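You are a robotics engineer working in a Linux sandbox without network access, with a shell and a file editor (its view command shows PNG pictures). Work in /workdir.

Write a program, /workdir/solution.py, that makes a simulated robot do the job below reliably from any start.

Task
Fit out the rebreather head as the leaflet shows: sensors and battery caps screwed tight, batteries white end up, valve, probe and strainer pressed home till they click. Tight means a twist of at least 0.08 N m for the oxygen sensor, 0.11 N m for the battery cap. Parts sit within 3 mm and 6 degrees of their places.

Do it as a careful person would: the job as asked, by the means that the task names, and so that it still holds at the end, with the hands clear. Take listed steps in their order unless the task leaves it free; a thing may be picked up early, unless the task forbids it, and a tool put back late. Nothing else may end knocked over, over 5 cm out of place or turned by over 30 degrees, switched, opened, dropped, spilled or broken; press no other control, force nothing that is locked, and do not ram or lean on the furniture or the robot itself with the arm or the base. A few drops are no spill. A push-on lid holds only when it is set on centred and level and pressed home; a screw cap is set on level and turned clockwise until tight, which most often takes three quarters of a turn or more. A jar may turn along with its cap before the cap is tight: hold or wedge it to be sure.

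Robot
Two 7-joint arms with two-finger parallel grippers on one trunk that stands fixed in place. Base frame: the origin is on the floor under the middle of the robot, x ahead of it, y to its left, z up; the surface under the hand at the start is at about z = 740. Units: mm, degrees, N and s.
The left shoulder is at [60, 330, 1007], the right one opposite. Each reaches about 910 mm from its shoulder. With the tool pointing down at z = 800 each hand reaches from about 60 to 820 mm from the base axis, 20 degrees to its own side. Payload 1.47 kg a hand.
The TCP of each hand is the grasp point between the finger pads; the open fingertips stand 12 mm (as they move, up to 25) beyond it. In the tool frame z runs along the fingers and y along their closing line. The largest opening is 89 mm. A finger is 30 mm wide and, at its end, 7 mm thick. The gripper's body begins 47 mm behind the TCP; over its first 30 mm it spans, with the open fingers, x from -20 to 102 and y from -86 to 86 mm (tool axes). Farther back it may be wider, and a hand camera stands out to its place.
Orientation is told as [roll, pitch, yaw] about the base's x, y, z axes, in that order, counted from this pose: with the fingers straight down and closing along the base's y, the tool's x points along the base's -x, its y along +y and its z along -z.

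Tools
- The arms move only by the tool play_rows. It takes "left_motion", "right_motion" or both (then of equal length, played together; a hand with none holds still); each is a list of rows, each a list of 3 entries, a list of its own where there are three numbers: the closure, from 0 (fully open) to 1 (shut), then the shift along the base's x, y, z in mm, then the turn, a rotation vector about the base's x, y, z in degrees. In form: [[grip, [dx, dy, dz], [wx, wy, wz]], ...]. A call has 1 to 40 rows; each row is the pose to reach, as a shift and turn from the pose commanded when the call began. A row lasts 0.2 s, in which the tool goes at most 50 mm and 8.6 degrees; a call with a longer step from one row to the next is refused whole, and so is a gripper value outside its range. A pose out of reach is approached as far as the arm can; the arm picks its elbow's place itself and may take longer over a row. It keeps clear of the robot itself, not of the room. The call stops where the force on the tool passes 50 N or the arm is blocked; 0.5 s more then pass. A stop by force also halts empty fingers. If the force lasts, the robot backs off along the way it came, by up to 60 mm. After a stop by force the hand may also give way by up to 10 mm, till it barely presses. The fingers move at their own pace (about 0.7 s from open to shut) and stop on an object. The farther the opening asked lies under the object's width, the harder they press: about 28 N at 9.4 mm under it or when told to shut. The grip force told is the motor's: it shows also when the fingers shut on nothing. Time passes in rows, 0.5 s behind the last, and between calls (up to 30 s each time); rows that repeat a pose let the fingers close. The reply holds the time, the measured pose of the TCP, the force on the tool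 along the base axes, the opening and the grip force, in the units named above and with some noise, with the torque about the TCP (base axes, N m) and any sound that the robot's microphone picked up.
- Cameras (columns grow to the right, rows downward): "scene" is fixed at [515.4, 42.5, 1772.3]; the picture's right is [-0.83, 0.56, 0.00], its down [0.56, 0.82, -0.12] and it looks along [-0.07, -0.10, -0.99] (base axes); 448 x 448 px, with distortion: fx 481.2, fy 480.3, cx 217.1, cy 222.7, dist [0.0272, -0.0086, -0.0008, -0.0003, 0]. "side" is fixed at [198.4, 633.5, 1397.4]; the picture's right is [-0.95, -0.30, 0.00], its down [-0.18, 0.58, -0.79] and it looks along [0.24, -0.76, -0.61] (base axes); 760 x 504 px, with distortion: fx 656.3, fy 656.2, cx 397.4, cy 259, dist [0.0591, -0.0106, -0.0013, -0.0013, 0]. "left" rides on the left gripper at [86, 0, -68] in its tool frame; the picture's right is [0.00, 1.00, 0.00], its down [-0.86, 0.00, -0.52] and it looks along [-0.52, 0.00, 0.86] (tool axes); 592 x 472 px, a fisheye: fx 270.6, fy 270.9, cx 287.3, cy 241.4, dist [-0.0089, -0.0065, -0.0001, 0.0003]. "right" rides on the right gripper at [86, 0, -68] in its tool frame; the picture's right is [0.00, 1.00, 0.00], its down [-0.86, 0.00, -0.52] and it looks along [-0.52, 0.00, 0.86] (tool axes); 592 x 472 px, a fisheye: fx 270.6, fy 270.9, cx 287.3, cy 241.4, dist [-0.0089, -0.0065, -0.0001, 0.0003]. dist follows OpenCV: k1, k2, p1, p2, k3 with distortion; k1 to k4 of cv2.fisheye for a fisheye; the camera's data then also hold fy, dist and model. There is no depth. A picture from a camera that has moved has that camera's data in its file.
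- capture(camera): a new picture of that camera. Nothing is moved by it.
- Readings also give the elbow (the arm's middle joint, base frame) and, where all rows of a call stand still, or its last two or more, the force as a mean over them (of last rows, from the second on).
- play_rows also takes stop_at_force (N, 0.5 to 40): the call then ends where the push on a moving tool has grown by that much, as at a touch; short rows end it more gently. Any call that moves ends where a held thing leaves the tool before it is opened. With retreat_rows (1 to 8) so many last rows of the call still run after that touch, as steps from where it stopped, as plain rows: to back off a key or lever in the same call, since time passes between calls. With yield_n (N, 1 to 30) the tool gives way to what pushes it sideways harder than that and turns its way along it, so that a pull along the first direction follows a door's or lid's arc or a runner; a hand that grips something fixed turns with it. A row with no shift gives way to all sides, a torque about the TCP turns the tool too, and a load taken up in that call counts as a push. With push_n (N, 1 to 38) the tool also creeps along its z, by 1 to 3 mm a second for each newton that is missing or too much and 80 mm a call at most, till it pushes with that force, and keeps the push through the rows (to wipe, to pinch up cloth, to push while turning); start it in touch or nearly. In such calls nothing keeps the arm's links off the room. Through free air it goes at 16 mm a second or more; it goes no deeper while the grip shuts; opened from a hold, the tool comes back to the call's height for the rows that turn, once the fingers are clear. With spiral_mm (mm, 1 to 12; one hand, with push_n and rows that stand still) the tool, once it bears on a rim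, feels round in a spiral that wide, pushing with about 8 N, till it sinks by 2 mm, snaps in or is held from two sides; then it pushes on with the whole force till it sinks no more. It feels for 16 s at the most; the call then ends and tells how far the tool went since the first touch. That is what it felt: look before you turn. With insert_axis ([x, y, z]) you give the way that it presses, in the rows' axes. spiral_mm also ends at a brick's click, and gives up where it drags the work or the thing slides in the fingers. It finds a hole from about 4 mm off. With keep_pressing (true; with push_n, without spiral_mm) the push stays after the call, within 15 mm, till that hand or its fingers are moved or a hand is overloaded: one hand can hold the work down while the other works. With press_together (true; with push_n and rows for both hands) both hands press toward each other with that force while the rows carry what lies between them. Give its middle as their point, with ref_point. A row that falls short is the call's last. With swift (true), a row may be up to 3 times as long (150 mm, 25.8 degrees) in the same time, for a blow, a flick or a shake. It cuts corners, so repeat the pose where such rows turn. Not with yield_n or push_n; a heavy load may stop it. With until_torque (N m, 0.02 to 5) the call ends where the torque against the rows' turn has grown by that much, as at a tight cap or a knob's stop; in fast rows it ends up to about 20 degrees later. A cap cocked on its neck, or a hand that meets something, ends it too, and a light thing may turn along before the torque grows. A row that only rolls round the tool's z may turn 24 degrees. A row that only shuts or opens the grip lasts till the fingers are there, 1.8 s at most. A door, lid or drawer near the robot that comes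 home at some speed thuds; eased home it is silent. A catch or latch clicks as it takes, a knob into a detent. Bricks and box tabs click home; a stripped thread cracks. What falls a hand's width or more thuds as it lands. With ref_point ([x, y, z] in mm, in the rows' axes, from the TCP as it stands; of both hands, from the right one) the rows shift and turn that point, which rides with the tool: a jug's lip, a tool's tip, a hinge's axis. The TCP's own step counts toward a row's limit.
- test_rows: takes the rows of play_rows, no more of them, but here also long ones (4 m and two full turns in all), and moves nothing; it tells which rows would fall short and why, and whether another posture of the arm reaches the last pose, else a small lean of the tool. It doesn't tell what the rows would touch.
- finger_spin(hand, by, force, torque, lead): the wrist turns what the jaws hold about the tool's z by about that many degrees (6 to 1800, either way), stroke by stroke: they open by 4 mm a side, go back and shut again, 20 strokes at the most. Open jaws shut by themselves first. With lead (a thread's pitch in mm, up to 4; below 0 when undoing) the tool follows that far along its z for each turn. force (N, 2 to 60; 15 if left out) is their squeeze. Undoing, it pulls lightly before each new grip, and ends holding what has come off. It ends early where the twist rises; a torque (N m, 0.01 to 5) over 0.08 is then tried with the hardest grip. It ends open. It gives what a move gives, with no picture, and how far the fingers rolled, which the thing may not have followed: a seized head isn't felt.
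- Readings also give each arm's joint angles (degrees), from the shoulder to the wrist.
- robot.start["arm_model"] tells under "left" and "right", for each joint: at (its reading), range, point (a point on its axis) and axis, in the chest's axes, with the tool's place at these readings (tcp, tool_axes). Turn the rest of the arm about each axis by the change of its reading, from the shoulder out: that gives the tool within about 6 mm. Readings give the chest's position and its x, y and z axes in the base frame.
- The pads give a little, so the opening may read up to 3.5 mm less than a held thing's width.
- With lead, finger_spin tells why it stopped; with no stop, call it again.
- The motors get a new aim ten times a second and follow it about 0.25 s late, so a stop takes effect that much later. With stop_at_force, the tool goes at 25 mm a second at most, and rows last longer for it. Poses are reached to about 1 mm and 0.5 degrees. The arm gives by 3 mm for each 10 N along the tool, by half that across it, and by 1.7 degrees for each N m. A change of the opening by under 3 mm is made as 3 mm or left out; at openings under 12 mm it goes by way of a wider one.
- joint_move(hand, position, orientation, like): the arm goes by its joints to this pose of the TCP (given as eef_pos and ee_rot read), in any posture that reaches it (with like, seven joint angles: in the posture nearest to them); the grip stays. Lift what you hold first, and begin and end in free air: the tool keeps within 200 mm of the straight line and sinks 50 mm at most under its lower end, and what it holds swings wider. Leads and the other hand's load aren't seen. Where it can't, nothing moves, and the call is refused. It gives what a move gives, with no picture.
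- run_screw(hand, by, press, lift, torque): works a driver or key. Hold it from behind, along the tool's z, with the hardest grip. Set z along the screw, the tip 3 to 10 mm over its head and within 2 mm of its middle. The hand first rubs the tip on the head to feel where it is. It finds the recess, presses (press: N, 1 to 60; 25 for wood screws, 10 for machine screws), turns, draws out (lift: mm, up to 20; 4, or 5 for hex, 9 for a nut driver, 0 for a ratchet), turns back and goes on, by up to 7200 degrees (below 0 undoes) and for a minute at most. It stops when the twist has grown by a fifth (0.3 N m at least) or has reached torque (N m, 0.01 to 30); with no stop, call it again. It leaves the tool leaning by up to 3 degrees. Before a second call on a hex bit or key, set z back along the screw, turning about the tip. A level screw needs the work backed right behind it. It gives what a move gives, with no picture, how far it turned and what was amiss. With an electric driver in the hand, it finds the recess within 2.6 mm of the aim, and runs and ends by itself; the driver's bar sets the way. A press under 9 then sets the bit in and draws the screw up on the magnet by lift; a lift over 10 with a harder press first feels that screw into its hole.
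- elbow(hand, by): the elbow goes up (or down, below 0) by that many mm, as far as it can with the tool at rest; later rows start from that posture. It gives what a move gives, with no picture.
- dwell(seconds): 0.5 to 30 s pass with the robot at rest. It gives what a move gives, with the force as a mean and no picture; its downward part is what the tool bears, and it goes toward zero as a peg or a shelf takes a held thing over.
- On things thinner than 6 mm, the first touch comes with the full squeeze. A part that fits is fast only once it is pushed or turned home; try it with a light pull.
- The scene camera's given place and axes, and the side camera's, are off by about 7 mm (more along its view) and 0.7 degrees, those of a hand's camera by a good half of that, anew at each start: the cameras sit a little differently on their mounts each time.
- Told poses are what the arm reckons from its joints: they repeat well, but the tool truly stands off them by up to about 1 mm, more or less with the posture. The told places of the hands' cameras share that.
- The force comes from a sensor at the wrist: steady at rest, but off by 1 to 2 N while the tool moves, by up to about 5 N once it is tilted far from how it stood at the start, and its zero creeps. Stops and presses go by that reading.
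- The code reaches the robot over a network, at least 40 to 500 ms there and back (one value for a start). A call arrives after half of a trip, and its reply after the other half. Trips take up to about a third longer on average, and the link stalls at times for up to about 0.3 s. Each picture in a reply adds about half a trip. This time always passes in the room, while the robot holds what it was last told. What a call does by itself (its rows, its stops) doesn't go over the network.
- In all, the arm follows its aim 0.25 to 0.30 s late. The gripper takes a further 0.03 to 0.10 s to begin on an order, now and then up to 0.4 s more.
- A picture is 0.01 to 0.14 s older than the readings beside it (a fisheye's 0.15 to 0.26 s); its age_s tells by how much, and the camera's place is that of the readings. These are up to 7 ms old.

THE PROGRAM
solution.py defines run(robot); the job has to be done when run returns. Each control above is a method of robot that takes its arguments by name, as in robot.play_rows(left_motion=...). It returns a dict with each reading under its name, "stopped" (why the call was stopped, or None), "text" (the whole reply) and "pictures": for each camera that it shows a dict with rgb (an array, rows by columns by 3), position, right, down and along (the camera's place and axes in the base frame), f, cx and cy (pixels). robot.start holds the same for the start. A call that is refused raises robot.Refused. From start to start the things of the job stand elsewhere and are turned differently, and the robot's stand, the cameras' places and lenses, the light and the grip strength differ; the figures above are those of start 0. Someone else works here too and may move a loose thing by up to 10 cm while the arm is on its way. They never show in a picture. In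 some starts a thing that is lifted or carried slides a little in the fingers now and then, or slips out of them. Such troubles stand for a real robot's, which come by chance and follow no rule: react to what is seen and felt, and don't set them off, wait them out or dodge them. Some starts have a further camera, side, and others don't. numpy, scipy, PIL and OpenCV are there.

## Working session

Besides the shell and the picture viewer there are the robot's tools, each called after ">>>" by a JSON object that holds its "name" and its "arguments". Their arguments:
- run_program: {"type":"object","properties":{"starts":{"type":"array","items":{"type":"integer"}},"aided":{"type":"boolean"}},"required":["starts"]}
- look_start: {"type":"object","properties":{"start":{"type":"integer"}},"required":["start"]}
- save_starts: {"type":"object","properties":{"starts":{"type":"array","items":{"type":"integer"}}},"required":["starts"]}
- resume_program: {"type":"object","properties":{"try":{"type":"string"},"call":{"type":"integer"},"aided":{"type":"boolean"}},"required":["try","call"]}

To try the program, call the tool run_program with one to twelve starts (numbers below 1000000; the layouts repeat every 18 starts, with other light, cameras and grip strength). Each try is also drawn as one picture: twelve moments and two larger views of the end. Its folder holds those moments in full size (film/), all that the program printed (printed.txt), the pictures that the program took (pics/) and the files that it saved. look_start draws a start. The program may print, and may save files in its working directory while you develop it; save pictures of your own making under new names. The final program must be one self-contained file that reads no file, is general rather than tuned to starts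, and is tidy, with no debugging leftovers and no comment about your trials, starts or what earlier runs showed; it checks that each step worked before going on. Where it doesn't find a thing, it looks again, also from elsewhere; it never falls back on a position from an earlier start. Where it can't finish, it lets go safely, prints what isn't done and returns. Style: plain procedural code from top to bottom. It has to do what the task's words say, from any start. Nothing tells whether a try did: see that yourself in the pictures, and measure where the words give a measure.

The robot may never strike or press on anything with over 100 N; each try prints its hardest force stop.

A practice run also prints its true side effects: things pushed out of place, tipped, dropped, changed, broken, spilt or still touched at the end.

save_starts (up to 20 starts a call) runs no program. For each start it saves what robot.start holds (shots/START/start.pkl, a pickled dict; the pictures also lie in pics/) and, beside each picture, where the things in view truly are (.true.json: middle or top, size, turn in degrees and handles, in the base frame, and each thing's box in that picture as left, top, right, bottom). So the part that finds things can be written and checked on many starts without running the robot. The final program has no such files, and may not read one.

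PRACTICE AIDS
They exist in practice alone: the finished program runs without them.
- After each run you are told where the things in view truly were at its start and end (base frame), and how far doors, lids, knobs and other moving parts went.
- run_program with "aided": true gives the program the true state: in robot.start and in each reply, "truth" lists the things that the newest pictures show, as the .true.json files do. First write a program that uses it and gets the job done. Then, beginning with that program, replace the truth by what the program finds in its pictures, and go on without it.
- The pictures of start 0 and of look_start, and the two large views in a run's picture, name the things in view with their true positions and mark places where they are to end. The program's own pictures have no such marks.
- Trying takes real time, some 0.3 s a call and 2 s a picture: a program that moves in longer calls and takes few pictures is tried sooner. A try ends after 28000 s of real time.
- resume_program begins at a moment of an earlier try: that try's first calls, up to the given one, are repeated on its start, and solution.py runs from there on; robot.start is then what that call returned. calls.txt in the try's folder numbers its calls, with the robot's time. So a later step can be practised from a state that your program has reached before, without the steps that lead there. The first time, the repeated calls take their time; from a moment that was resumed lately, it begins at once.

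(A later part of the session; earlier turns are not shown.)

```bash
cd /workdir && ls && wc -l src/* && cat build.sh && cat src/a_base.py src/b_data.py src/c_shapes.py
```

```text
__pycache__
ba_head.py
build.sh
cal005.pkl
calib0.pkl
dbg.py
dev.py
dev_survey.py
devwrap.py
ev.py
exp.py
m_motion_old.py
mk_truth.py
mock.py
off.py
pics
ps.log
runs
shots
solution.py
src
st.py
start0
t1.py
t2.py
t3.py
t4.py
tools_cam.py
tools_mont.py
tools_truth.py
truth_parts.pkl
v
  102 src/a_base.py
  116 src/b_data.py
  250 src/c_shapes.py
  185 src/d_motion.py
  201 src/e_camera.py
  133 src/f_scene.py
  164 src/g_parts.py
  173 src/h_plan.py
  145 src/i_looking.py
  291 src/j_tasks.py
 1760 total
#!/bin/bash
# build.sh [dev]: concatenates src/*.py into solution.py; with dev, appends the logging wrapper
cd /workdir
python3 - "$@" <<'P'
import glob,sys
parts=[open(f).read().strip('\n') for f in sorted(glob.glob('src/*.py'))]
s=parts[0]+'\n\n\n'+'\n\n\n'.join(parts[1:])+'\n'
for extra in sys.argv[1:]: s+='\n\n'+open(extra).read()
open('solution.py','w').write(s)
P
python3 -c "compile(open('/workdir/solution.py').read(),'s','exec')" && wc -l solution.py
"""Fits out the rebreather head in the order of its leaflet.

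The hand cameras are calibrated on the head itself. Each part is found by its colour and its
outline, taken by the top (a lying one by way of the other hand), set into its socket under a
force guard, and then screwed tight or pressed home. All poses are (position, axes) pairs.
"""

import functools
import itertools

import cv2
import numpy as np
from scipy.spatial.transform import Rotation

HANDS = ("left", "right")
SIDE = {"left": 1, "right": -1}
AHEAD, LEFT, UP = np.eye(3)
TOOL_DOWN = np.diag([-1.0, 1.0, -1.0])
FULL_OPENING = 88.8

world = {}


class Setback(Exception):
    """A step did not go as it should."""


def unit(v):
    v = np.asarray(v, float)
    return v / (np.linalg.norm(v, axis=-1, keepdims=True) + 1e-12)


def length(v):
    return np.linalg.norm(v, axis=-1)


def dot(a, b):
    return np.sum(a * b, axis=-1, keepdims=True)


def across(v, axis):
    """The part of v that is square to a unit axis."""
    return v - axis * dot(v, axis)


def angle(a, b):
    return np.degrees(np.arccos(np.clip(dot(unit(a), unit(b))[..., 0], -1, 1)))


def turn(vector):
    """Rotation matrix of a rotation vector in degrees."""
    return Rotation.from_rotvec(np.array(vector, float), degrees=True).as_matrix()


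def turn_vector(matrix):
    return Rotation.from_matrix(matrix).as_rotvec(degrees=True)


def swing(a, b):
    """Shortest rotation vector that takes direction a to direction b."""
    return unit(np.cross(a, b)) * angle(a, b)


def frame(z, x):
    """Axes with the given z, and x as near as possible to the given one."""
    z = unit(z)
    x = unit(across(np.asarray(x, float), z))
    return np.stack([x, np.cross(z, x), z], axis=-1)


def heading(degrees):
    a = np.radians(degrees)
    return np.stack([np.cos(a), np.sin(a), np.zeros_like(a)], axis=-1)


def spread(low, high, step):
    """The middles of equal pieces of a range."""
    count = max(1, round((high - low) / step))
    return low + (np.arange(count) + 0.5) * (high - low) / count


def marks(low, high, step):
    """Evenly spaced values from one end of a range to the other."""
    return np.linspace(low, high, int(np.ceil((high - low) / step)) + 1)


def grid(xs, ys, zs):
    return np.stack(np.meshgrid(xs, ys, zs), axis=-1).reshape(-1, 3).astype(float)


def placed(points, position, axes):
    """Points of a body in the outer frame, for one pose of it or for many."""
    return position[..., None, :] + points @ np.swapaxes(axes, -1, -2)


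def standing(points, spot):
    """The same for a body that stands level at a spot: x, y, z and heading."""
    return spot[:3] + np.asarray(points, float) @ turn(spot[3] * UP).T


def other(hand):
    return HANDS[hand == "left"]
TABLE_Z = 740.0
BOARD_HALF, BOARD_HEIGHT = np.array([140.0, 280.0]), 11.0
BOARD_COLOUR = np.array([0.72, 0.90, 1.0])
HEAD_RADIUS, HEAD_HEIGHT = 88.0, 53.0
HEAD_ON_BOARD = np.array([25.0, 0.0, 0.0])
LEAFLET_HALF, LEAFLET_LENGTH, LEAFLET_SLOPE = 211.0, 306.0, np.array([0.5, 0.0, 0.866])

# Holders and rests in the board's frame: x, y, height over the board, radius.
HOLDERS = [(-85, y, 9, 12) for y in (125, 185, 245)] + [(-85, y, 18, 13.5) for y in (-125, -185)]
HOLDERS += [(-85, -245, 11, 10), (60, -245, 18, 8)] + [(x, y, 12, 6) for x in (-28, -2) for y in (167, 223)]

# Sockets in the head's frame: x, y, height of the rim over the table, outer and inner radius.
SOCKETS = {
    "left sensor": (-42, 56, 61, 13.7, 8.7),
    "middle sensor": (-42, 0, 61, 13.7, 8.7),
    "right sensor": (-42, -56, 61, 13.7, 8.7),
    "valve": (66, 22, 65, 10.7, 5.5),
    "probe": (66, -24, 65, 7.8, 3.2),
    "left battery": (28, 54, 103, 11.7, 9.8),
    "right battery": (28, -54, 103, 11.7, 9.8),
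    "tube": (12, 0, 67, 19.8, 15.9),
}

# Places of the parts in the leaflet's order: kind, socket, and the heights of the part's foot over
# the table when it bears on the rim, when it is set in, and when it is home.
PLACES = {
    "left sensor": ("sensor", "left sensor", 61, 56, 53),
    "middle sensor": ("sensor", "middle sensor", 61, 56, 53),
    "right sensor": ("sensor", "right sensor", 61, 56, 53),
    "contact bar": ("bar", "middle sensor", 105, 95, 95),
    "valve": ("valve", "valve", 65, 53, 53),
    "probe": ("probe", "probe", 65, 53, 53),
    "left battery": ("battery", "left battery", 103, 51, 51),
    "right battery": ("battery", "right battery", 103, 51, 51),
    "left cap": ("cap", "left battery", 103, 96, 93),
    "right cap": ("cap", "right battery", 103, 96, 93),
    "tube": ("tube", "tube", 67, 51, 51),
    "sleeve": ("sleeve", "tube", 131, 71, 71),
    "strainer": ("strainer", "tube", 131, 119, 119),
}
TORQUES = {"sensor": 0.17, "cap": 0.22}
THREAD_LEAD = 1.0
PRESSES = {"valve": 25, "probe": 20, "strainer": 20}

# Round parts as stacks of cylinders from the foot up: from, to, radius, colour.
STACKS = {
    "sleeve": [(0, 36, 25, "yellow")],
    "cap": [(0, 28, 16.3, "red")],
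    "probe": [(0, 12, 2.5, "steel"), (12, 49, 7.5, "orange")],
    "sensor": [(0, 8, 8, "white"), (8, 31, 14.5, "white"), (31, 42, 14.3, "teal"), (42, 52, 2.7, "brass")],
    "strainer": [(0, 17, 19, "blue")],
    "battery": [(0, 55, 9, "blue"), (55, 65, 9, "white")],
    "valve": [(0, 12, 5, "brass"), (12, 20, 10, "brass"), (20, 50, 12.3, "dark"), (50, 53, 4, "brass")],
    "tube": [(0, 16, 15, "grey"), (16, 20, 21, "grey"), (20, 80, 15, "grey")],
}
BAR_HALF = np.array([12.0, 70.0, 6.0])

# Radius of the opening in the foot and in the top.
BORES = {"cap": (12.5, 0), "tube": (12, 12), "sleeve": (16, 16), "strainer": (15.5, 0)}

# The colour that gives a part away, and how far over the foot it lies; the plainest come first.
KEY_COLOURS = {
    "bar": ("green", 6),
    "sleeve": ("yellow", 18),
    "cap": ("red", 14),
    "probe": ("orange", 30),
    "sensor": ("teal", 37),
    "strainer": ("blue", 8),
    "battery": ("blue", 27),
    "valve": ("brass", 14),
    "tube": ("grey", 40),
}

# Where the fingers take a part: from, to, its width there, and how far they reach over its top.
GRIPS = {
    "sensor": (8, 42, 29, 12),
    "bar": (0, 12, 24, 9),
    "valve": (20, 50, 25, 12),
    "probe": (12, 49, 15, 13),
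    "battery": (0, 65, 18, 11),
    "cap": (0, 28, 33, 12),
    "tube": (20, 80, 30, 18),
    "sleeve": (0, 36, 50, 11),
    "strainer": (0, 17, 38, 11),
}

# Ranges of hue, saturation and brightness in a picture that is balanced on the board.
COLOURS = {
    "green": ((135, 162), (0.3, 1), (0.15, 2)),
    "yellow": ((42, 62), (0.5, 1), (0.25, 3)),
    "brass": ((38, 64), (0.3, 1), (0.25, 3)),
    "orange": ((14, 32), (0.5, 1), (0.4, 3)),
    "red": ((-12, 8), (0.45, 1), (0.12, 3)),
    "teal": ((174, 192), (0.44, 1), (0.2, 2)),
    "blue": ((212, 238), (0.42, 1), (0.2, 3)),
    "board": ((194, 208), (0.22, 0.36), (0.7, 1.4)),
    "grey": ((207, 225), (0.145, 0.23), (0.45, 0.9)),
    "dark": ((-180, 180), (0, 0.35), (0, 0.55)),
    "white": ((-180, 180), (0, 0.14), (0.8, 3)),
    "steel": ((-180, 180), (0, 0.2), (0, 3)),
}

# Outline of a finger as its camera sees it, from the tip of the pad: start, end, outward direction.
FINGER_EDGES = [
    ((-10, 0, -2.2), (10, 0, -2.2), (0, 0, 1)),
    ((-14.5, 0, -24), (-14.5, 0, -7), (0, -1, 0)),
    ((15, 3.0, -2.0), (15, 5.5, -2.0), (0, 0, 1)),
    ((15, 7.5, -13), (15, 7.5, -4), (0, 1, 0)),
]

APPROACH, TAKING_GAP, RELEASE_GAP = 45, 16, 7
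ATTEMPTS = 6

# Where the cameras look from, ahead of the head and to either side of it.
SURVEY = [(-50, 130), (110, 170), (20, 340)]
SECOND_SURVEY = [(-100, 150), (-80, 320), (150, 330), (40, 120)]
# Shapes of the parts, the head and the hand


def height(kind):
    return 2 * BAR_HALF[2] if kind == "bar" else STACKS[kind][-1][1]


def middle(part):
    return part["position"] + part["axes"][:, 2] * height(part["kind"]) / 2


def in_base(part, position, axes):
    """A part given in some frame, brought out of it."""
    return dict(part, position=position + axes @ part["position"], axes=axes @ part["axes"])


def in_frame(part, position, axes):
    return dict(part, position=(part["position"] - position) @ axes, axes=axes.T @ part["axes"])


def at_place(place, level):
    """The part of a place with its foot at a height over the table."""
    kind, socket = PLACES[place][:2]
    head = world["head"]
    return dict(kind=kind, position=standing([*SOCKETS[socket][:2], level], head), axes=turn(head[3] * UP))


def fitted_parts():
    return [at_place(place, level) for place, level in world["fitted"].items()]


def held_parts():
    return [in_base(part, *tool(hand)) for hand, part in world["held"].items()]


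def stack_skin(stack, bores, step):
    """Patches of a stack's surface, as rows of point, normal, area and colour."""
    rows = []
    radii = [bores[0]] + [section[2] for section in stack] + [bores[1]]
    for i, (low, high, radius, colour) in enumerate(stack):
        bands = spread(low, high, step)
        rings = [(z, radius, 0, (high - low) / len(bands)) for z in bands]
        for z, inner, facing in ((low, radii[i], -1), (high, radii[i + 2], 1)):
            if inner < radius - 1:
                bands = spread(inner, radius, step)
                rings += [(z, r, facing, (radius - inner) / len(bands)) for r in bands]
        for z, r, facing, breadth in rings:
            spokes = heading(spread(0, 360, min(np.degrees(step / r), 60)) + 7 * z)
            area = 2 * np.pi * r * breadth / len(spokes)
            rows += [(r * s + z * UP, facing * UP if facing else s, area, colour) for s in spokes]
    return rows


@functools.cache
def skin(kind, step=7.0):
    """Points, normals, areas and colours of a part's surface in its own frame."""
    if kind != "bar":
        rows = stack_skin(STACKS[kind], BORES.get(kind, (0, 0)), step)
    else:
        rows = []
        for i, sign in itertools.product(range(3), (-1, 1)):
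            spans = [[sign * h] if j == i else spread(-h, h, step) for j, h in enumerate(BAR_HALF)]
            rows += [(p + BAR_HALF[2] * UP, sign * np.eye(3)[i], step**2, "green") for p in grid(*spans)]
    return [np.array(column) for column in zip(*rows)]


@functools.cache
def cylinder_shell(low, high, radius):
    """Points close together on the wall and the top of a cylinder."""
    rings = [(z, radius) for z in marks(low, high, 5)] + [(high, r) for r in np.arange(radius - 6, 0, -6)]
    return np.concatenate([r * heading(spread(0, 360, min(230 / r, 60))) + z * UP for z, r in rings])


def box_shell(low, high, step):
    points = grid(*(marks(a, b, step) for a, b in zip(low, high)))
    return points[(np.isclose(points, low) | np.isclose(points, high)).any(axis=1)]


def shell(part):
    """Points close together on a part's surface."""
    if part["kind"] == "bar":
        points = box_shell(-BAR_HALF, BAR_HALF, 4) + BAR_HALF[2] * UP
    else:
        points = np.concatenate([cylinder_shell(*section[:3]) for section in STACKS[part["kind"]]])
    return placed(points, part["position"], part["axes"])


def solids(parts, head=True):
    """The given parts and the head as stacks of cylinders, each with its pose."""
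    found = []
    for part in parts:
        if part["kind"] == "bar":
            lengthwise = frame(part["axes"][:, 1], part["axes"][:, 0])
            found += [([(-70, 70, 7)], middle(part) + x * part["axes"][:, 0], lengthwise) for x in (-6, 6)]
        else:
            found.append((STACKS[part["kind"]], part["position"], part["axes"]))
    if head:
        found.append(([(BOARD_HEIGHT, HEAD_HEIGHT, HEAD_RADIUS)], world["head"][:3], np.eye(3)))
        for name, (x, y, top, outer, _) in SOCKETS.items():
            stack = [(HEAD_HEIGHT, top, outer)] + [(HEAD_HEIGHT, top - 11, 15)] * ("battery" in name)
            found.append((stack, standing([x, y, 0], world["head"]), np.eye(3)))
    return found


def distance_to(bodies, points):
    """Distance of points from the nearest of some solids; 0 inside."""
    nearest = np.full(points.shape[:-1], np.inf)
    for stack, position, axes in bodies:
        local = (points - position) @ axes
        for low, high, radius, *_ in stack:
            along = np.maximum(abs(local[..., 2] - (low + high) / 2) - (high - low) / 2, 0)
            nearest = np.minimum(nearest, np.hypot(np.maximum(length(local[..., :2]) - radius, 0), along))
    return nearest


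def pierce(stack, eye, points, shrink=0.0):
    """How far along the rays from eye to points each cylinder of a stack is met; inf if it isn't."""
    low, high, radius = (np.array([section[:3] for section in stack]) + np.array([1, -1, -1]) * shrink).T
    rays = (points - eye + 1e-9)[:, None]
    a, b = np.sum(rays[..., :2] ** 2, axis=-1), rays[..., :2] @ eye[:2]
    square = b * b - a * (eye[:2] @ eye[:2] - radius**2)
    root, ends = np.sqrt(abs(square)), np.stack([low - eye[2], high - eye[2]])[:, None] / rays[..., 2]
    enter = np.maximum((-b - root) / a, ends.min(axis=0))
    leave = np.minimum((-b + root) / a, ends.max(axis=0))
    return np.where((square > 0) & (enter < leave) & (leave > 0), enter, np.inf)


def ground(points):
    """Height of the table, the board or the head's disc under points."""
    board, head = world["board"], world["head"]
    over_board = (abs((points - board[:3]) @ turn(board[3] * UP))[..., :2] < BOARD_HALF).all(axis=-1)
    over_head = length(points[..., :2] - head[:2]) < HEAD_RADIUS - 3
    return TABLE_Z + np.where(over_head, HEAD_HEIGHT, over_board * BOARD_HEIGHT)


@functools.cache
def rims(kind):
    """The circular edges of a round part: points, tangents, outward directions, and which are bores."""
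    stack, rows = STACKS[kind], []
    for i, (low, high, radius, _) in enumerate(stack):
        for z, facing in ((low, -1), (high, 1)):
            step = radius - (stack[i + facing][2] if 0 <= i + facing < len(stack) else 0)
            for s in heading(spread(0, 360, 140 / radius)) if step >= 0 else ():
                rounding = 0.25 * (step > 1) * (s + facing * UP)
                rows.append((radius * s + z * UP - rounding, np.cross(UP, s), s + facing * UP, 0))
    for radius, z, facing in zip(BORES.get(kind, ()), (0, height(kind)), (-1, 1)):
        for s in heading(spread(0, 360, 10)) if radius else ():
            rows.append((radius * s + z * UP, np.cross(UP, s), -s, facing))
    return [np.array(column) for column in zip(*rows)]


def stack_outline(kind, eye):
    """Edges of a round part seen from eye: points, tangents, outward directions, colours in and out."""
    stack = STACKS[kind]
    points, tangents, outward, bore = rims(kind)
    facing = bore * (eye[2] - points[:, 2]) >= 0
    pieces = [(points[facing], tangents[facing], outward[facing])]
    bearing, distance = np.degrees(np.arctan2(eye[1], eye[0])), length(eye[:2])
    for low, high, radius, _ in stack:
        if distance > 1.5 * radius:
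            for s in heading(bearing + np.degrees(np.arccos(radius / distance)) * np.array([-1, 1])):
                line = radius * s + spread(low + 0.5, high - 0.5, 2.5)[:, None] * UP
                pieces.append((line, 0 * line + UP, 0 * line + s))
    points, tangents, outward = (np.concatenate(column) for column in zip(*pieces))
    beside = unit(np.cross(points - eye, tangents))
    beside *= np.sign(dot(beside, outward))
    colours = np.array([section[3] for section in stack] + [""])
    hits = [pierce(stack, eye, points + shift * beside) for shift in (-0.9, 0.9)]
    inside, outside = (colours[np.where(np.isinf(t.min(axis=1)), -1, t.argmin(axis=1))] for t in hits)
    keep = (pierce(stack, eye, points, 0.5).min(axis=1) > 1) & (inside != "")
    return points[keep], tangents[keep], beside[keep], inside[keep], outside[keep]


def bar_outline(eye):
    """The same for the contact bar: its box against the background, and its eyelets."""
    rows, centre, axes = [], BAR_HALF[2] * UP, np.eye(3)
    for i, p, q in itertools.product(range(3), (-1, 1), (-1, 1)):
        a, b = p * axes[i - 1], q * axes[i - 2]
        if sum(normal @ (eye - centre) > abs(normal) @ BAR_HALF for normal in (a, b)) == 1:
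            line = centre + (a + b) * BAR_HALF + spread(-BAR_HALF[i], BAR_HALF[i], 3)[:, None] * axes[i]
            rows += [(point, axes[i], a + b, "green", "") for point in line]
    for y, s in itertools.product((-56, 0, 56), heading(spread(0, 360, 20))):
        rows.append((2 * centre + y * LEFT + 7 * s, np.cross(UP, s), -s, "green", "brass"))
    return [np.array(column) for column in zip(*rows)]


def outline(part, eye):
    eye = (eye - part["position"]) @ part["axes"]
    points, tangents, outward, *colours = bar_outline(eye) if part["kind"] == "bar" else stack_outline(part["kind"], eye)
    return placed(points, part["position"], part["axes"]), tangents @ part["axes"].T, outward @ part["axes"].T, *colours


def fingertip(opening):
    """How far the fingertips stand beyond the TCP."""
    return np.sqrt(55**2 - (opening / 2 - 8.95) ** 2) - 30


def hand_boxes(opening):
    """The hand as boxes in the tool frame: their low and their high corners."""
    half, tip = opening / 2, fingertip(opening)
    finger = [
        ((-15.5, half, tip - 10), (15.5, half + 7.5, tip)),
        ((-15.5, half, tip - 45), (15.5, half + 12.5, tip - 10)),
        ((-14, half, tip - 70), (14, half + 22, tip - 45)),
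        ((-8, half, tip - 95), (8, 59 + 0.305 * opening, tip - 57)),
    ]
    mirrored = [((a[0], -b[1], a[2]), (b[0], -a[1], b[2])) for a, b in finger]
    body = [
        ((-29, -53, -100), (29, 53, -46)),
        ((-42, -56, -160), (42, 56, -97)),
        ((-66, -24, -122), (-29, 24, -76)),
        ((68, -19, -103), (112, 19, -61)),
        ((39, -12, -129), (84, 12, -81)),
        ((-54, -54, -290), (54, 54, -160)),
    ]
    boxes = np.array(finger + mirrored + body, float)
    return boxes[:, 0], boxes[:, 1]


@functools.cache
def hand_shell(opening):
    return np.concatenate([box_shell(low, high, 5 if high[2] > -10 else 16) for low, high in zip(*hand_boxes(opening))])


def clearance(points, poses, opening):
    """The least distance, up to 15 mm, between points and a hand at some poses."""
    low, high = hand_boxes(opening)
    local = np.concatenate([(points - position) @ axes for position, axes in poses])
    local = local[(local[:, 2] < high[0, 2] + 15) & (abs(local[:, 1]) < high[3, 1] + 15) & (abs(local[:, 0]) < 127)]
    gaps = np.maximum(np.maximum(low - local[:, None], local[:, None] - high), 0)
    return np.sqrt(np.einsum("ijk,ijk->ij", gaps, gaps).min(initial=15**2))


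def leaflet_shell():
    sheet = grid([0], marks(-LEAFLET_HALF, LEAFLET_HALF, 10), [0]) + marks(0, LEAFLET_LENGTH, 10)[:, None, None] * LEAFLET_SLOPE
    edges = grid(marks(0, 190, 10), (-LEAFLET_HALF, LEAFLET_HALF), marks(0, 260, 10))
    edges = edges[edges[:, 2] < edges[:, 0] * LEAFLET_SLOPE[2] / LEAFLET_SLOPE[0]]
    return standing(np.vstack([sheet.reshape(-1, 3), edges]), world["leaflet"]) - 3 * AHEAD


def obstacles(around, spare=None, radius=200):
    """Points on everything near a spot, except on one loose part."""
    clouds = [shell(part) for part in world["loose"] + fitted_parts() if part is not spare]
    clouds += [cylinder_shell(*section) + position for stack, position, _ in solids([]) for section in stack]
    for x, y, top, size in HOLDERS:
        clouds.append(standing(cylinder_shell(0, top, size) + [x, y, BOARD_HEIGHT], world["board"]))
    floor = np.vstack([grid(*[marks(-span, span, span / 11)] * 2, [0]) for span in (44, 130)]) + around
    floor[:, 2] = ground(floor) - 2
    points = np.concatenate(clouds + [floor, leaflet_shell()])
    return points[length((points - around)[:, :2]) < radius]
```

```bash
cd /workdir && cat src/d_motion.py src/e_camera.py src/f_scene.py
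```

```text
# Moving the arms


def listen(reply):
    world["sounds"] += [line for line in reply["text"].splitlines() if line.startswith("heard")]


def send(control, **arguments):
    """Calls a control of the robot and keeps its readings."""
    world["reading"] = getattr(world["robot"], control)(**arguments)
    listen(world["reading"])
    return world["reading"]


def tool(hand):
    """Measured position and axes of a hand's TCP."""
    reading = world["reading"]
    axes = Rotation.from_euler("xyz", reading[hand + "_ee_rot"], degrees=True).as_matrix()
    return np.array(reading[hand + "_eef_pos"]), axes @ TOOL_DOWN


def width(hand):
    return world["reading"][hand + "_gripper_width"]


def joints(hand):
    return np.array(world["reading"][hand + "_joint angles"])


def arm_strain(hand, position, axes):
    """How far the arm must stretch for a pose, the wrist's twist from its middle, and its bend."""
    shoulder, z = world["shoulder"][hand], axes[..., 2]
    flange = position - 247 * z
    side = unit(across(shoulder - flange, z))
    for _ in range(3):
        line = flange + 76 * side - shoulder
        stretch = length(line)[..., None]
        ahead = (297.7**2 - 351.2**2 + stretch**2) / (2 * stretch)
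        rise = np.sqrt(np.maximum(297.7**2 - ahead**2, 0)) + 77
        forearm = shoulder + ahead * unit(line) + rise * unit(across(UP, unit(line)))
        side = unit(across(forearm - flange, z))
    twist = np.degrees(np.arctan2(-dot(side, axes[..., 1]), -dot(side, axes[..., 0])))
    return stretch[..., 0], twist[..., 0], angle(flange + 76 * side - forearm, z)


def joint_senses(hand):
    """The signs with which the first joint reads a heading and the last one a twist."""
    model = world["robot"].start["arm_model"][hand]
    return np.sign(model["axis"][0][2]), -np.sign(np.dot(model["axis"][6], np.array(model["tool_axes"])[2]))


def outward(hand, position):
    return unit(across(position - world["shoulder"][hand], UP))


def eased(hand, position, axes, limit=636):
    """The pose, leant outward as far as the arm needs to reach it."""
    for _ in range(100):
        if arm_strain(hand, position, axes)[0] <= limit:
            break
        axes = turn(0.5 * np.cross(outward(hand, position), UP)) @ axes
    return position, axes


def path(hand, start, goal, step, turn_step, unwind=False):
    """Poses on a straight line; with unwind the tool rolls the way that the wrist allows."""
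    (p0, r0), (p1, r1) = start, goal
    lean = swing(r0[:, 2], r1[:, 2])
    roll = turn_vector((turn(lean) @ r0).T @ r1)[2]

    def poses(count):
        s = np.arange(count + 1)[:, None] / count
        return p0 + s * (p1 - p0), turn(s * lean) @ r0 @ turn(s * roll * UP)

    if unwind:
        twist = np.unwrap(arm_strain(hand, *poses(24))[1], period=360)
        twist += 360 * round((joint_senses(hand)[1] * joints(hand)[6] - twist[0]) / 360)
        roll += 360 * round(twist[-1] / 360)
    count = max(length(p1 - p0) / step, (length(lean) + abs(roll)) / turn_step)
    return list(zip(*poses(int(count) + 1)))[1:]


def play(tracks, **options):
    """Plays lists of poses, one for each hand named, in as few calls as will do."""
    count = max(len(track) for track in tracks.values())
    origin = {hand: tool(hand) for hand in tracks}
    for first in range(0, count, 40):
        motions = {}
        for hand, track in tracks.items():
            p0, r0 = origin[hand]
            poses = [track[min(i, len(track) - 1)] for i in range(first, min(first + 40, count))]
            motions[hand + "_motion"] = [
                [world["grip"][hand], (p - p0).tolist(), turn_vector(r @ r0.T).tolist()] for p, r in poses
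            ]
            origin[hand] = poses[-1]
        reply = send("play_rows", **motions, **options)
        if reply["stopped"]:
            break
    for hand in list(world["held"]):
        if width(hand) < 5 or (hand in tracks and "left the tool" in (reply["stopped"] or "") and len(tracks) == 1):
            raise Setback(f"the {world['held'].pop(hand)['kind']} slipped out of the {hand} hand")
    return reply["stopped"]


def move(hand, position, axes=None, step=25, rest=0, **options):
    """A straight move, with some rows at rest after it; returns why it was stopped."""
    start = tool(hand)
    track = path(hand, start, (position, start[1] if axes is None else axes), step, 8.4)
    return play({hand: track + track[-1:] * rest}, **options)


def set_opening(hand, opening, wait=True):
    """Sets the opening in mm, at once or along with the next move."""
    world["grip"][hand] = float(np.clip(1 - opening / FULL_OPENING, 0, 1))
    if wait:
        play({hand: [tool(hand)]})


def flight_level():
    tops = [middle(part)[2] + height(part["kind"]) / 2 for part in world["loose"] + fitted_parts()]
    return max(tops + [TABLE_Z + SOCKETS["left battery"][2]]) + 18


def hover(hand, position, axes):
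    """A pose raised until the hand and its load clear everything, and drawn back from the leaflet."""
    level = flight_level()
    body = np.vstack([hand_shell(round(width(hand)))] + [shell(part) for h, part in world["held"].items() if h == hand])
    for _ in range(2):
        position = position + UP * max(level - position[2] - (body @ axes[2]).min(), 0)
        axes = eased(hand, position, axes, 642)[1]
    while "leaflet" in world and clearance(leaflet_shell(), [(position, axes)], 60) < 14:
        position = position + [-6, 0, 2]
    return position, axes


def route(hand, goal):
    """Poses that lead up, across and down to a goal."""
    start = tool(hand)
    above, over = hover(hand, *start), hover(hand, *goal)
    corners = [above] * (3 if length(above[0] - start[0]) > 3 else 1)
    corners += [hover(hand, *pose) for pose in path(hand, above, over, 55, 17, unwind=True)]
    corners += [over] * (2 if length(over[0] - goal[0]) > 3 else 0) + [goal] * 4
    return [pose for a, b in zip([start] + corners, corners) for pose in path(hand, a, b, 60, 20)]


def arrived(hand, goal):
    position, axes = tool(hand)
    return length(position - goal[0]) < 4 and length(turn_vector(axes @ goal[1].T)) < 2.5


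def reset_posture(hand, goal):
    """Goes to a pose over the goal by the joints, with the elbow up and the wrist unwound."""
    move(hand, *hover(hand, *tool(hand)))
    position, axes = hover(hand, *goal)
    position, axes = eased(hand, position + 45 * UP, axes)
    move(hand, *eased(hand, tool(hand)[0] + 45 * UP, tool(hand)[1]))
    x, y, _ = outward(hand, position - 247 * axes[:, 2])
    first, last = joint_senses(hand)
    like = [first * np.degrees(np.arctan2(y, x)), 20, 0, 80, 0, 80, last * float(arm_strain(hand, position, axes)[1])]
    orientation = Rotation.from_matrix(axes @ TOOL_DOWN).as_euler("xyz", degrees=True)
    try:
        send("joint_move", hand=hand, position=position.tolist(), orientation=orientation.tolist(), like=[float(a) for a in like])
    except world["robot"].Refused:
        send("elbow", hand=hand, by=150)


def travel(goals):
    """Takes each hand named over everything to its goal, where it comes to rest."""
    play({hand: route(hand, goal) for hand, goal in goals.items()}, swift=True)
    for hand, goal in goals.items():
        if not arrived(hand, goal) or abs(joints(hand)[2]) > 80:
            reset_posture(hand, goal)
            play({hand: route(hand, goal)}, swift=True)
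        if not arrived(hand, goal):
            raise Setback(f"the {hand} hand did not get where it was sent")


def outward_pose(hand, position, lean=0.0):
    """A pose with the camera on the far side and the fingers leant outward."""
    ahead = outward(hand, position)
    return eased(hand, position, turn(lean * np.cross(ahead, UP)) @ frame(-UP, ahead))


def rest_pose(hand):
    return outward_pose(hand, world["shoulder"][hand] + [330, 110 * SIDE[hand], -10])
# Pictures


def aim(view):
    """Sets a view's camera pose from the tool's pose and the camera's mounting."""
    position, axes = view["tool"]
    offset, tilt = world["mount"][view["hand"]]
    shift = world["calibration"][view["hand"]]
    view["eye"] = position + axes @ (offset + tilt @ shift[:3])
    view["axes"] = axes @ tilt @ turn(shift[3:])
    return view


def make_view(hand, picture):
    view = dict(picture, hand=hand, tool=tool(hand), width=width(hand), maps={})
    view["image"] = cv2.GaussianBlur(picture["rgb"].astype(np.float32), (0, 0), 0.6)
    return aim(view)


def look(hand):
    reply = world["robot"].capture(camera=hand)
    listen(reply)
    return make_view(hand, reply["pictures"][hand])


def project(view, points):
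    local = (points - view["eye"]) @ view["axes"]
    x, y, z = local[..., 0], local[..., 1], local[..., 2]
    k = view["dist"]
    radius = np.hypot(x, y) + 1e-9
    t = np.arctan2(radius, z)
    t2 = t * t
    scale = t * (1 + t2 * (k[0] + t2 * (k[1] + t2 * (k[2] + t2 * k[3])))) / radius
    return np.stack([view["f"] * x * scale + view["cx"], view["fy"] * y * scale + view["cy"]], axis=-1)


def sample(image, pixels, method=cv2.INTER_LINEAR):
    """Image values at any array of pixels; 0 outside the image."""
    flat = pixels.reshape(-1, 2).astype(np.float32)
    table = np.resize(flat, (len(flat) // 1024 + 1, 1024, 2))
    values = cv2.remap(image, table, None, method).reshape(-1, *image.shape[2:])
    return values[: len(flat)].reshape(pixels.shape[:-1] + image.shape[2:])


def in_picture(view, points):
    pixels = project(view, points)
    rows, columns = view["image"].shape[:2]
    inside = (pixels > 6).all(-1) & (pixels < [columns - 6, rows - 6]).all(-1)
    return inside & (angle(points - view["eye"], view["axes"][:, 2]) < 59)


def behind_hand(view, points):
    """Which points a hand hides from its own camera."""
    position, axes = view["tool"]
    eye = (view["eye"] - position) @ axes
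    rays = ((points - view["eye"]) @ axes + 1e-9)[..., None, :]
    low, high = (corner[:9] for corner in hand_boxes(view["width"]))
    near, far = (low - eye) / rays, (high - eye) / rays
    enter, leave = np.minimum(near, far).max(axis=-1), np.maximum(near, far).min(axis=-1)
    return ((enter < leave) & (enter < 1) & (leave > 0)).any(axis=-1)


def visible(view, points, bodies=()):
    """Which points a view shows, past its own hand and the given solids."""
    shown = in_picture(view, points) & ~behind_hand(view, points)
    for stack, position, axes in bodies:
        hits = pierce(stack, (view["eye"] - position) @ axes, (points - position) @ axes, 0.4)
        shown &= hits.min(axis=1) > 0.998
    return shown


def set_gain(hand, views):
    """Balances a camera on the board."""
    spots = grid(marks(-120, 120, 12), marks(-264, 264, 12), [BOARD_HEIGHT])
    spots = standing(spots[abs(spots[:, 1]) > 120], world["board"])
    values = [sample(view["image"], project(view, spots[visible(view, spots)])) for view in views]
    world["gain"][hand] = BOARD_COLOUR / np.median(np.concatenate(values), axis=0)


def balanced(view):
    """Hue, saturation and brightness of a view, with the board as the measure of white and of light."""
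    hsv = cv2.cvtColor(view["image"] * world["gain"][view["hand"]].astype(np.float32), cv2.COLOR_RGB2HSV)
    hues, saturations = COLOURS["board"][:2]
    board = (abs(hsv[..., 0] - np.mean(hues)) < 9) & (abs(hsv[..., 1] - np.mean(saturations)) < 0.08)
    board &= hsv[..., 2] > 0.5
    hsv[..., 2] /= np.median(hsv[..., 2][board]) if board.sum() > 3000 else 1
    return cv2.split(hsv)


def colour_map(view, colour):
    """How well each pixel matches a colour, from 0 to 1; for "light", the logarithm of its brightness."""
    maps = view["maps"]
    if colour == "light":
        maps[colour] = maps[colour] if colour in maps else np.log(view["image"] @ np.float32([0.6, 0.4, 0]) + 10)
    elif colour not in maps:
        maps["hsv"] = maps.get("hsv") or balanced(view)
        maps[colour] = np.float32(1)
        for values, (low, high), soft in zip(maps["hsv"], COLOURS[colour], (6, 0.06, 0.1)):
            off = (values - (low + high) / 2 + 180) % 360 - 180
            maps[colour] = maps[colour] * np.clip(1 + ((high - low) / 2 - abs(off)) / soft, 0, 1)
    return maps[colour]


def colour_match(view, colours, pixels):
    """How well pixels match the colours named for their first axis."""
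    match = np.zeros(pixels.shape[:-1], np.float32)
    for colour in np.unique(colours):
        match[colours == colour] = sample(colour_map(view, colour), pixels[colours == colour])
    return match


def edge_errors(view, points, tangents, outward, reach, strength):
    """Looks across each projected edge point for the edge in the picture.

    strength turns the pixels along the search lines into edge strengths. Returns the points, their
    errors in pixels, how these change with the points' positions, and the strengths found.
    """
    pixels = project(view, points)
    slope = np.stack([project(view, points + 0.1 * e) - pixels for e in np.eye(3)], axis=-1) * 10
    along = unit(np.einsum("nij,nj->ni", slope, tangents))
    normal = along[:, ::-1] * [1, -1]
    normal *= np.where(dot(normal, np.einsum("nij,nj->ni", slope, outward)) < 0, -1, 1)
    steps = np.arange(-reach - 2.5, reach + 2.6, 0.5)
    lines = pixels[:, None] + steps[:, None] * normal[:, None]
    values = sum(sample(view["image"], lines + s * along[:, None], cv2.INTER_CUBIC) for s in (-0.7, 0.7))
    found, weights = strength((values[:, 5:-3] - values[:, 3:-5]) / 2, lines)
    steps = steps[4:-4]
    peaks = (found[:, 1:-1] >= found[:, :-2]) & (found[:, 1:-1] > found[:, 2:])
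    ranked = peaks * (found * weights)[:, 1:-1] / (1 + (steps[1:-1] / reach) ** 2)
    best, rows = np.argmax(ranked, axis=1) + 1, np.arange(len(points))
    a, b, c = (found[rows, best + i] for i in (-1, 0, 1))
    errors = steps[best] + 0.25 * np.clip((a - c) / np.minimum(a - 2 * b + c, -1e-6), -1, 1)
    strengths = (found * weights)[rows, best] * (ranked.max(axis=1) > 0)
    return points, errors, np.einsum("ni,nij->nj", normal, slope), strengths


def brightening(signs):
    """Edge strength for edges that get brighter (1) or darker (-1) outward."""
    return lambda change, lines: (change @ [0.6, 0.4, 0.0] * np.reshape(signs, (-1, 1)), 1)


def trust(errors, strengths, reach):
    """Weights of edge points: strong ones that agree with the model count."""
    return np.sqrt(np.clip((strengths - 2) / 8, 0, 1)) / (1 + (2 * errors / reach) ** 2)


def outline_errors(view, part, bodies, reach):
    """Edge errors along the visible outline of a part."""
    edges = outline(part, view["eye"])
    shown = visible(view, edges[0], bodies)
    points, tangents, outward, inside, outside = (column[shown] for column in edges)

    def strength(change, lines):
        match = colour_match(view, inside, lines)
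        within, beyond = (match[:, :-8] + match[:, 1:-7]) / 2, (match[:, 8:] + match[:, 7:-1]) / 2
        border = (0.3 + 1.7 * within) * (1 - 0.8 * beyond)
        return length(change), np.where((inside != outside)[:, None], border, 0.8)

    return edge_errors(view, points, tangents, outward, reach, strength)


def ring_points(names, radius, count):
    spokes = heading(spread(0, 360, 360 / count))
    rings = [np.array(SOCKETS[name][:3]) + spokes * radius(*SOCKETS[name][3:]) for name in names]
    return np.reshape(rings, (-1, 3)), np.tile(spokes, (len(names), 1))


def open_sockets():
    return [name for name in SOCKETS if name not in world["fitted"]]


def ring_errors(view, head, bodies, reach):
    """Edge errors on the rims of the open sockets."""
    outer, spokes = ring_points(open_sockets(), lambda outer, inner: outer, 24)
    inner = ring_points(open_sockets(), lambda outer, inner: inner, 24)[0]
    points = standing(np.vstack([outer, inner]), head)
    shown = visible(view, points, bodies)
    spokes = (np.vstack([spokes, spokes]) @ turn(head[3] * UP).T)[shown]
    signs = np.repeat([-1, 1], len(outer))[shown]
    return edge_errors(view, points[shown], np.cross(UP, spokes), spokes, reach, brightening(signs))


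def finger_errors(view, reach):
    """Edge errors on the outline of the hand's own fingers."""
    tip = np.array([0, view["width"] / 2, fingertip(view["width"])])
    pieces = []
    for side, (start, end, outward) in itertools.product((-1, 1), FINGER_EDGES):
        line = np.linspace(start, end, 10) + tip
        pieces.append(np.stack([line, 0 * line + unit(line[-1] - line[0]), 0 * line + outward]) * [1, side, 1])
    position, axes = view["tool"]
    points, tangents, outward = np.concatenate(pieces, axis=1) @ axes.T
    return edge_errors(view, points + position, tangents, outward, reach, brightening(1))


def solve(rows, values):
    return np.linalg.lstsq(np.vstack(rows), np.concatenate(values), rcond=None)[0]


def agreement(errors, strengths):
    """The share of edge points at which the picture has an edge."""
    return np.sum(np.clip(strengths / 6, 0, 1) * (abs(errors) < 1.1)) / (len(errors) + 10)
# Finding the head, the board and the leaflet


def search(views, clues, guess, spans, step, headings):
    """The spot near a guess at which a body's clues show best, and how well.

    A clue is a colour, points that have it, partners that haven't, and the most a pair may count.
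    """
    shifts = grid(marks(-spans[0], spans[0], step), marks(-spans[1], spans[1], step), [0])[:, None]
    best = (-np.inf, guess)
    for degrees in headings:
        spot, scores = guess + [0, 0, 0, degrees], 0
        for view, (colour, *pair, most) in itertools.product(views, clues):
            points, partners = (standing(p, spot) + shifts for p in pair)
            image = colour_map(view, colour)
            contrast = sample(image, project(view, points)) - sample(image, project(view, partners))
            shown = in_picture(view, points) & in_picture(view, partners)
            scores = scores + (np.clip(contrast / most, -1, 1) * shown).sum(axis=1)
        if scores.max() > best[0]:
            best = (scores.max(), spot + np.append(shifts[scores.argmax()], 0))
    return best[1], best[0] / len(views) / sum(len(clue[1]) for clue in clues)


def head_clues():
    """The bright rims of the open sockets, and the colours of the parts that are in place."""
    names = [name for name in open_sockets() if "battery" not in name]
    rims_and_beside = (lambda outer, inner: (outer + inner) / 2, lambda outer, inner: outer + 3.5)
    clues = [("light", *(ring_points(names, radius, 8)[0] for radius in rims_and_beside), 0.4)] if names else []
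    spokes = heading(spread(0, 360, 45))
    for place, level in world["fitted"].items():
        kind, socket = PLACES[place][:2]
        if kind in ("sensor", "probe", "cap", "strainer"):
            top, radius = np.array([*SOCKETS[socket][:2], level + GRIPS[kind][1]]), GRIPS[kind][2] / 2
            clues.append((KEY_COLOURS[kind][0], top + (radius - 3) * spokes, top + (radius + 4) * spokes, 1))
    return clues


def find_disc(views):
    """Finds the head anywhere on the table as a dark disc."""
    spokes = heading(spread(0, 360, 20))
    clues = [("light", a * spokes + z * UP, b * spokes + HEAD_HEIGHT * UP, 0.6) for a, b, z in ((98, 80, 53), (135, 55, 11))]
    world["head"] = search(views, clues, np.array([600, 0, TABLE_Z, 0]), (260, 360), 8, [0])[0]


def find_sockets(view):
    """Finds just where the head is and how it is turned, in a view from above it."""
    spot = search([view], head_clues(), world["head"], (45, 45), 2.5, np.arange(-180, 180, 4))[0]
    world["head"], score = search([view], head_clues(), spot, (4, 4), 1, marks(-3, 3, 1))
    return score


def find_board(views):
    edges = [(x, y, BOARD_HEIGHT) for x in (-140, 140) for y in marks(-260, 260, 40)]
    edges = np.array(edges + [(x, y, BOARD_HEIGHT) for x in marks(-120, 120, 30) for y in (-280, 280)])
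    outward = (abs(edges) == [140, 280, 0]) * np.sign(edges)
    for margin, span, step in ((10, 110, 7), (3, 8, 1.5)):
        clue = ("board", edges - margin * outward, edges + margin * outward, 0.8)
        world["board"] = search(views, [clue], world["board"], (span, span), step, marks(-margin, margin, margin / 3))[0]


def find_leaflet(views):
    """Finds the foot of the leaflet, which stands behind the board, by its white margin."""
    foot, side = grid([0], marks(-190, 190, 20), [0]) + 4 * LEAFLET_SLOPE, marks(20, 270, 18)[:, None] * LEAFLET_SLOPE
    edges = np.vstack([foot, side + LEAFLET_HALF * LEFT, side - LEAFLET_HALF * LEFT])
    outward = np.vstack([0 * foot - LEAFLET_SLOPE, 0 * side + LEFT, 0 * side - LEFT])
    spot = np.append(standing([195, 0, 0], world["board"]), world["board"][3])
    for margin, spans, step, turns in ((6, (50, 160), 5, marks(-15, 15, 2.5)), (3, (7, 7), 1.5, marks(-2, 2, 1))):
        clue = ("light", edges - margin * outward, edges + margin * outward, 0.15)
        spot = search(views, [clue], spot, spans, step, turns)[0]
    world["leaflet"] = spot


def calibrate(hand, views):
    """Fits a hand camera's mounting, and the head's spot, to views of the head and the fingers."""
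    correction = world["calibration"][hand] = np.zeros(6)
    for reach in (24, 24, 16, 8):
        rows, values = [np.eye(3) / 4], [-correction[:3] / 4]
        for view in map(aim, views):
            _, errors, slopes, found = finger_errors(view, reach)
            weight = trust(errors, found, reach)
            rows.append(-slopes @ view["axes"] * weight[:, None])
            values.append(errors * weight)
        correction[:3] += solve(rows, values)
    seen = np.array([search([aim(view)], head_clues(), world["head"], (12, 12), 1.5, (-2, 0, 2))[0] for view in views])
    head = np.median(seen, axis=0)
    drift = seen[:, :3] - head[:3]
    leeway = np.concatenate([[4, 4, 4, 0.4, 0.4, 0.4], [99, 99, 1, 99], np.full(drift.size, 0.4)])
    for reach in (4, 4, 3, 3, 2, 2):
        state = np.concatenate([correction, [0, 0, head[2] - TABLE_Z, 0], drift.ravel()])
        rows, values, matched = [np.diag(1 / leeway)], [-state / leeway], []
        for i, view in enumerate(map(aim, views)):
            rings = ring_errors(view, head + np.append(drift[i], 0), (), reach)
            for on_rings, (points, errors, slopes, found) in ((True, rings), (False, finger_errors(view, reach))):
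                row = np.zeros((len(points), len(leeway)))
                row[:, :3] = -slopes @ view["axes"]
                row[:, 3:6] = np.radians(np.cross(slopes, points - view["eye"]) @ view["axes"])
                if on_rings:
                    row[:, 6:9] = row[:, 10 + 3 * i : 13 + 3 * i] = slopes
                    row[:, 9] = np.radians(np.cross(points - head[:3], slopes)[:, 2])
                    matched.append(agreement(errors, found))
                weight = trust(errors, found, reach)
                rows.append(row * weight[:, None])
                values.append(errors * weight)
        change = solve(rows, values)
        correction += change[:6]
        head, drift = head + change[6:10], drift + change[10:].reshape(-1, 3)
    world["head"] = head
    return min(matched)


def fit_head(view, reaches):
    """Fits the head, with the parts that are in place, to one view; returns how well it agrees."""
    leeway = np.array([20, 20, 0.7, 20])
    for reach in reaches:
        head, parts, held = world["head"], fitted_parts(), solids(held_parts(), head=False)
        bodies = solids(parts) + held
        pieces = [ring_errors(view, head, bodies, reach)]
        pieces += [outline_errors(view, part, solids(parts[:i] + parts[i + 1 :]) + held, reach) for i, part in enumerate(parts)]
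        points, errors, slopes, found = (np.concatenate(column) for column in zip(*pieces))
        weight = trust(errors, found, reach) * np.where(np.arange(len(points)) < len(pieces[0][0]), 1, 0.5)
        rows = np.column_stack([slopes, np.radians(np.cross(points - head[:3], slopes)[:, 2])]) * weight[:, None]
        world["head"] = head + solve([rows, np.diag(1 / leeway)], [errors * weight, [0, 0, TABLE_Z - head[2], 0] / leeway])
    return agreement(errors, found)


def track_head(view):
    """Follows the head, which is loose and may have slid."""
    before = world["head"]
    if fit_head(view, (4, 3, 2, 2)) < 0.5:
        world["head"] = search([view], head_clues(), before, (20, 20), 1.5, marks(-8, 8, 2))[0]
        if fit_head(view, (5, 4, 3, 2, 2)) < 0.4:
            world["head"] = before
            raise Setback("the head is not where it was")
```

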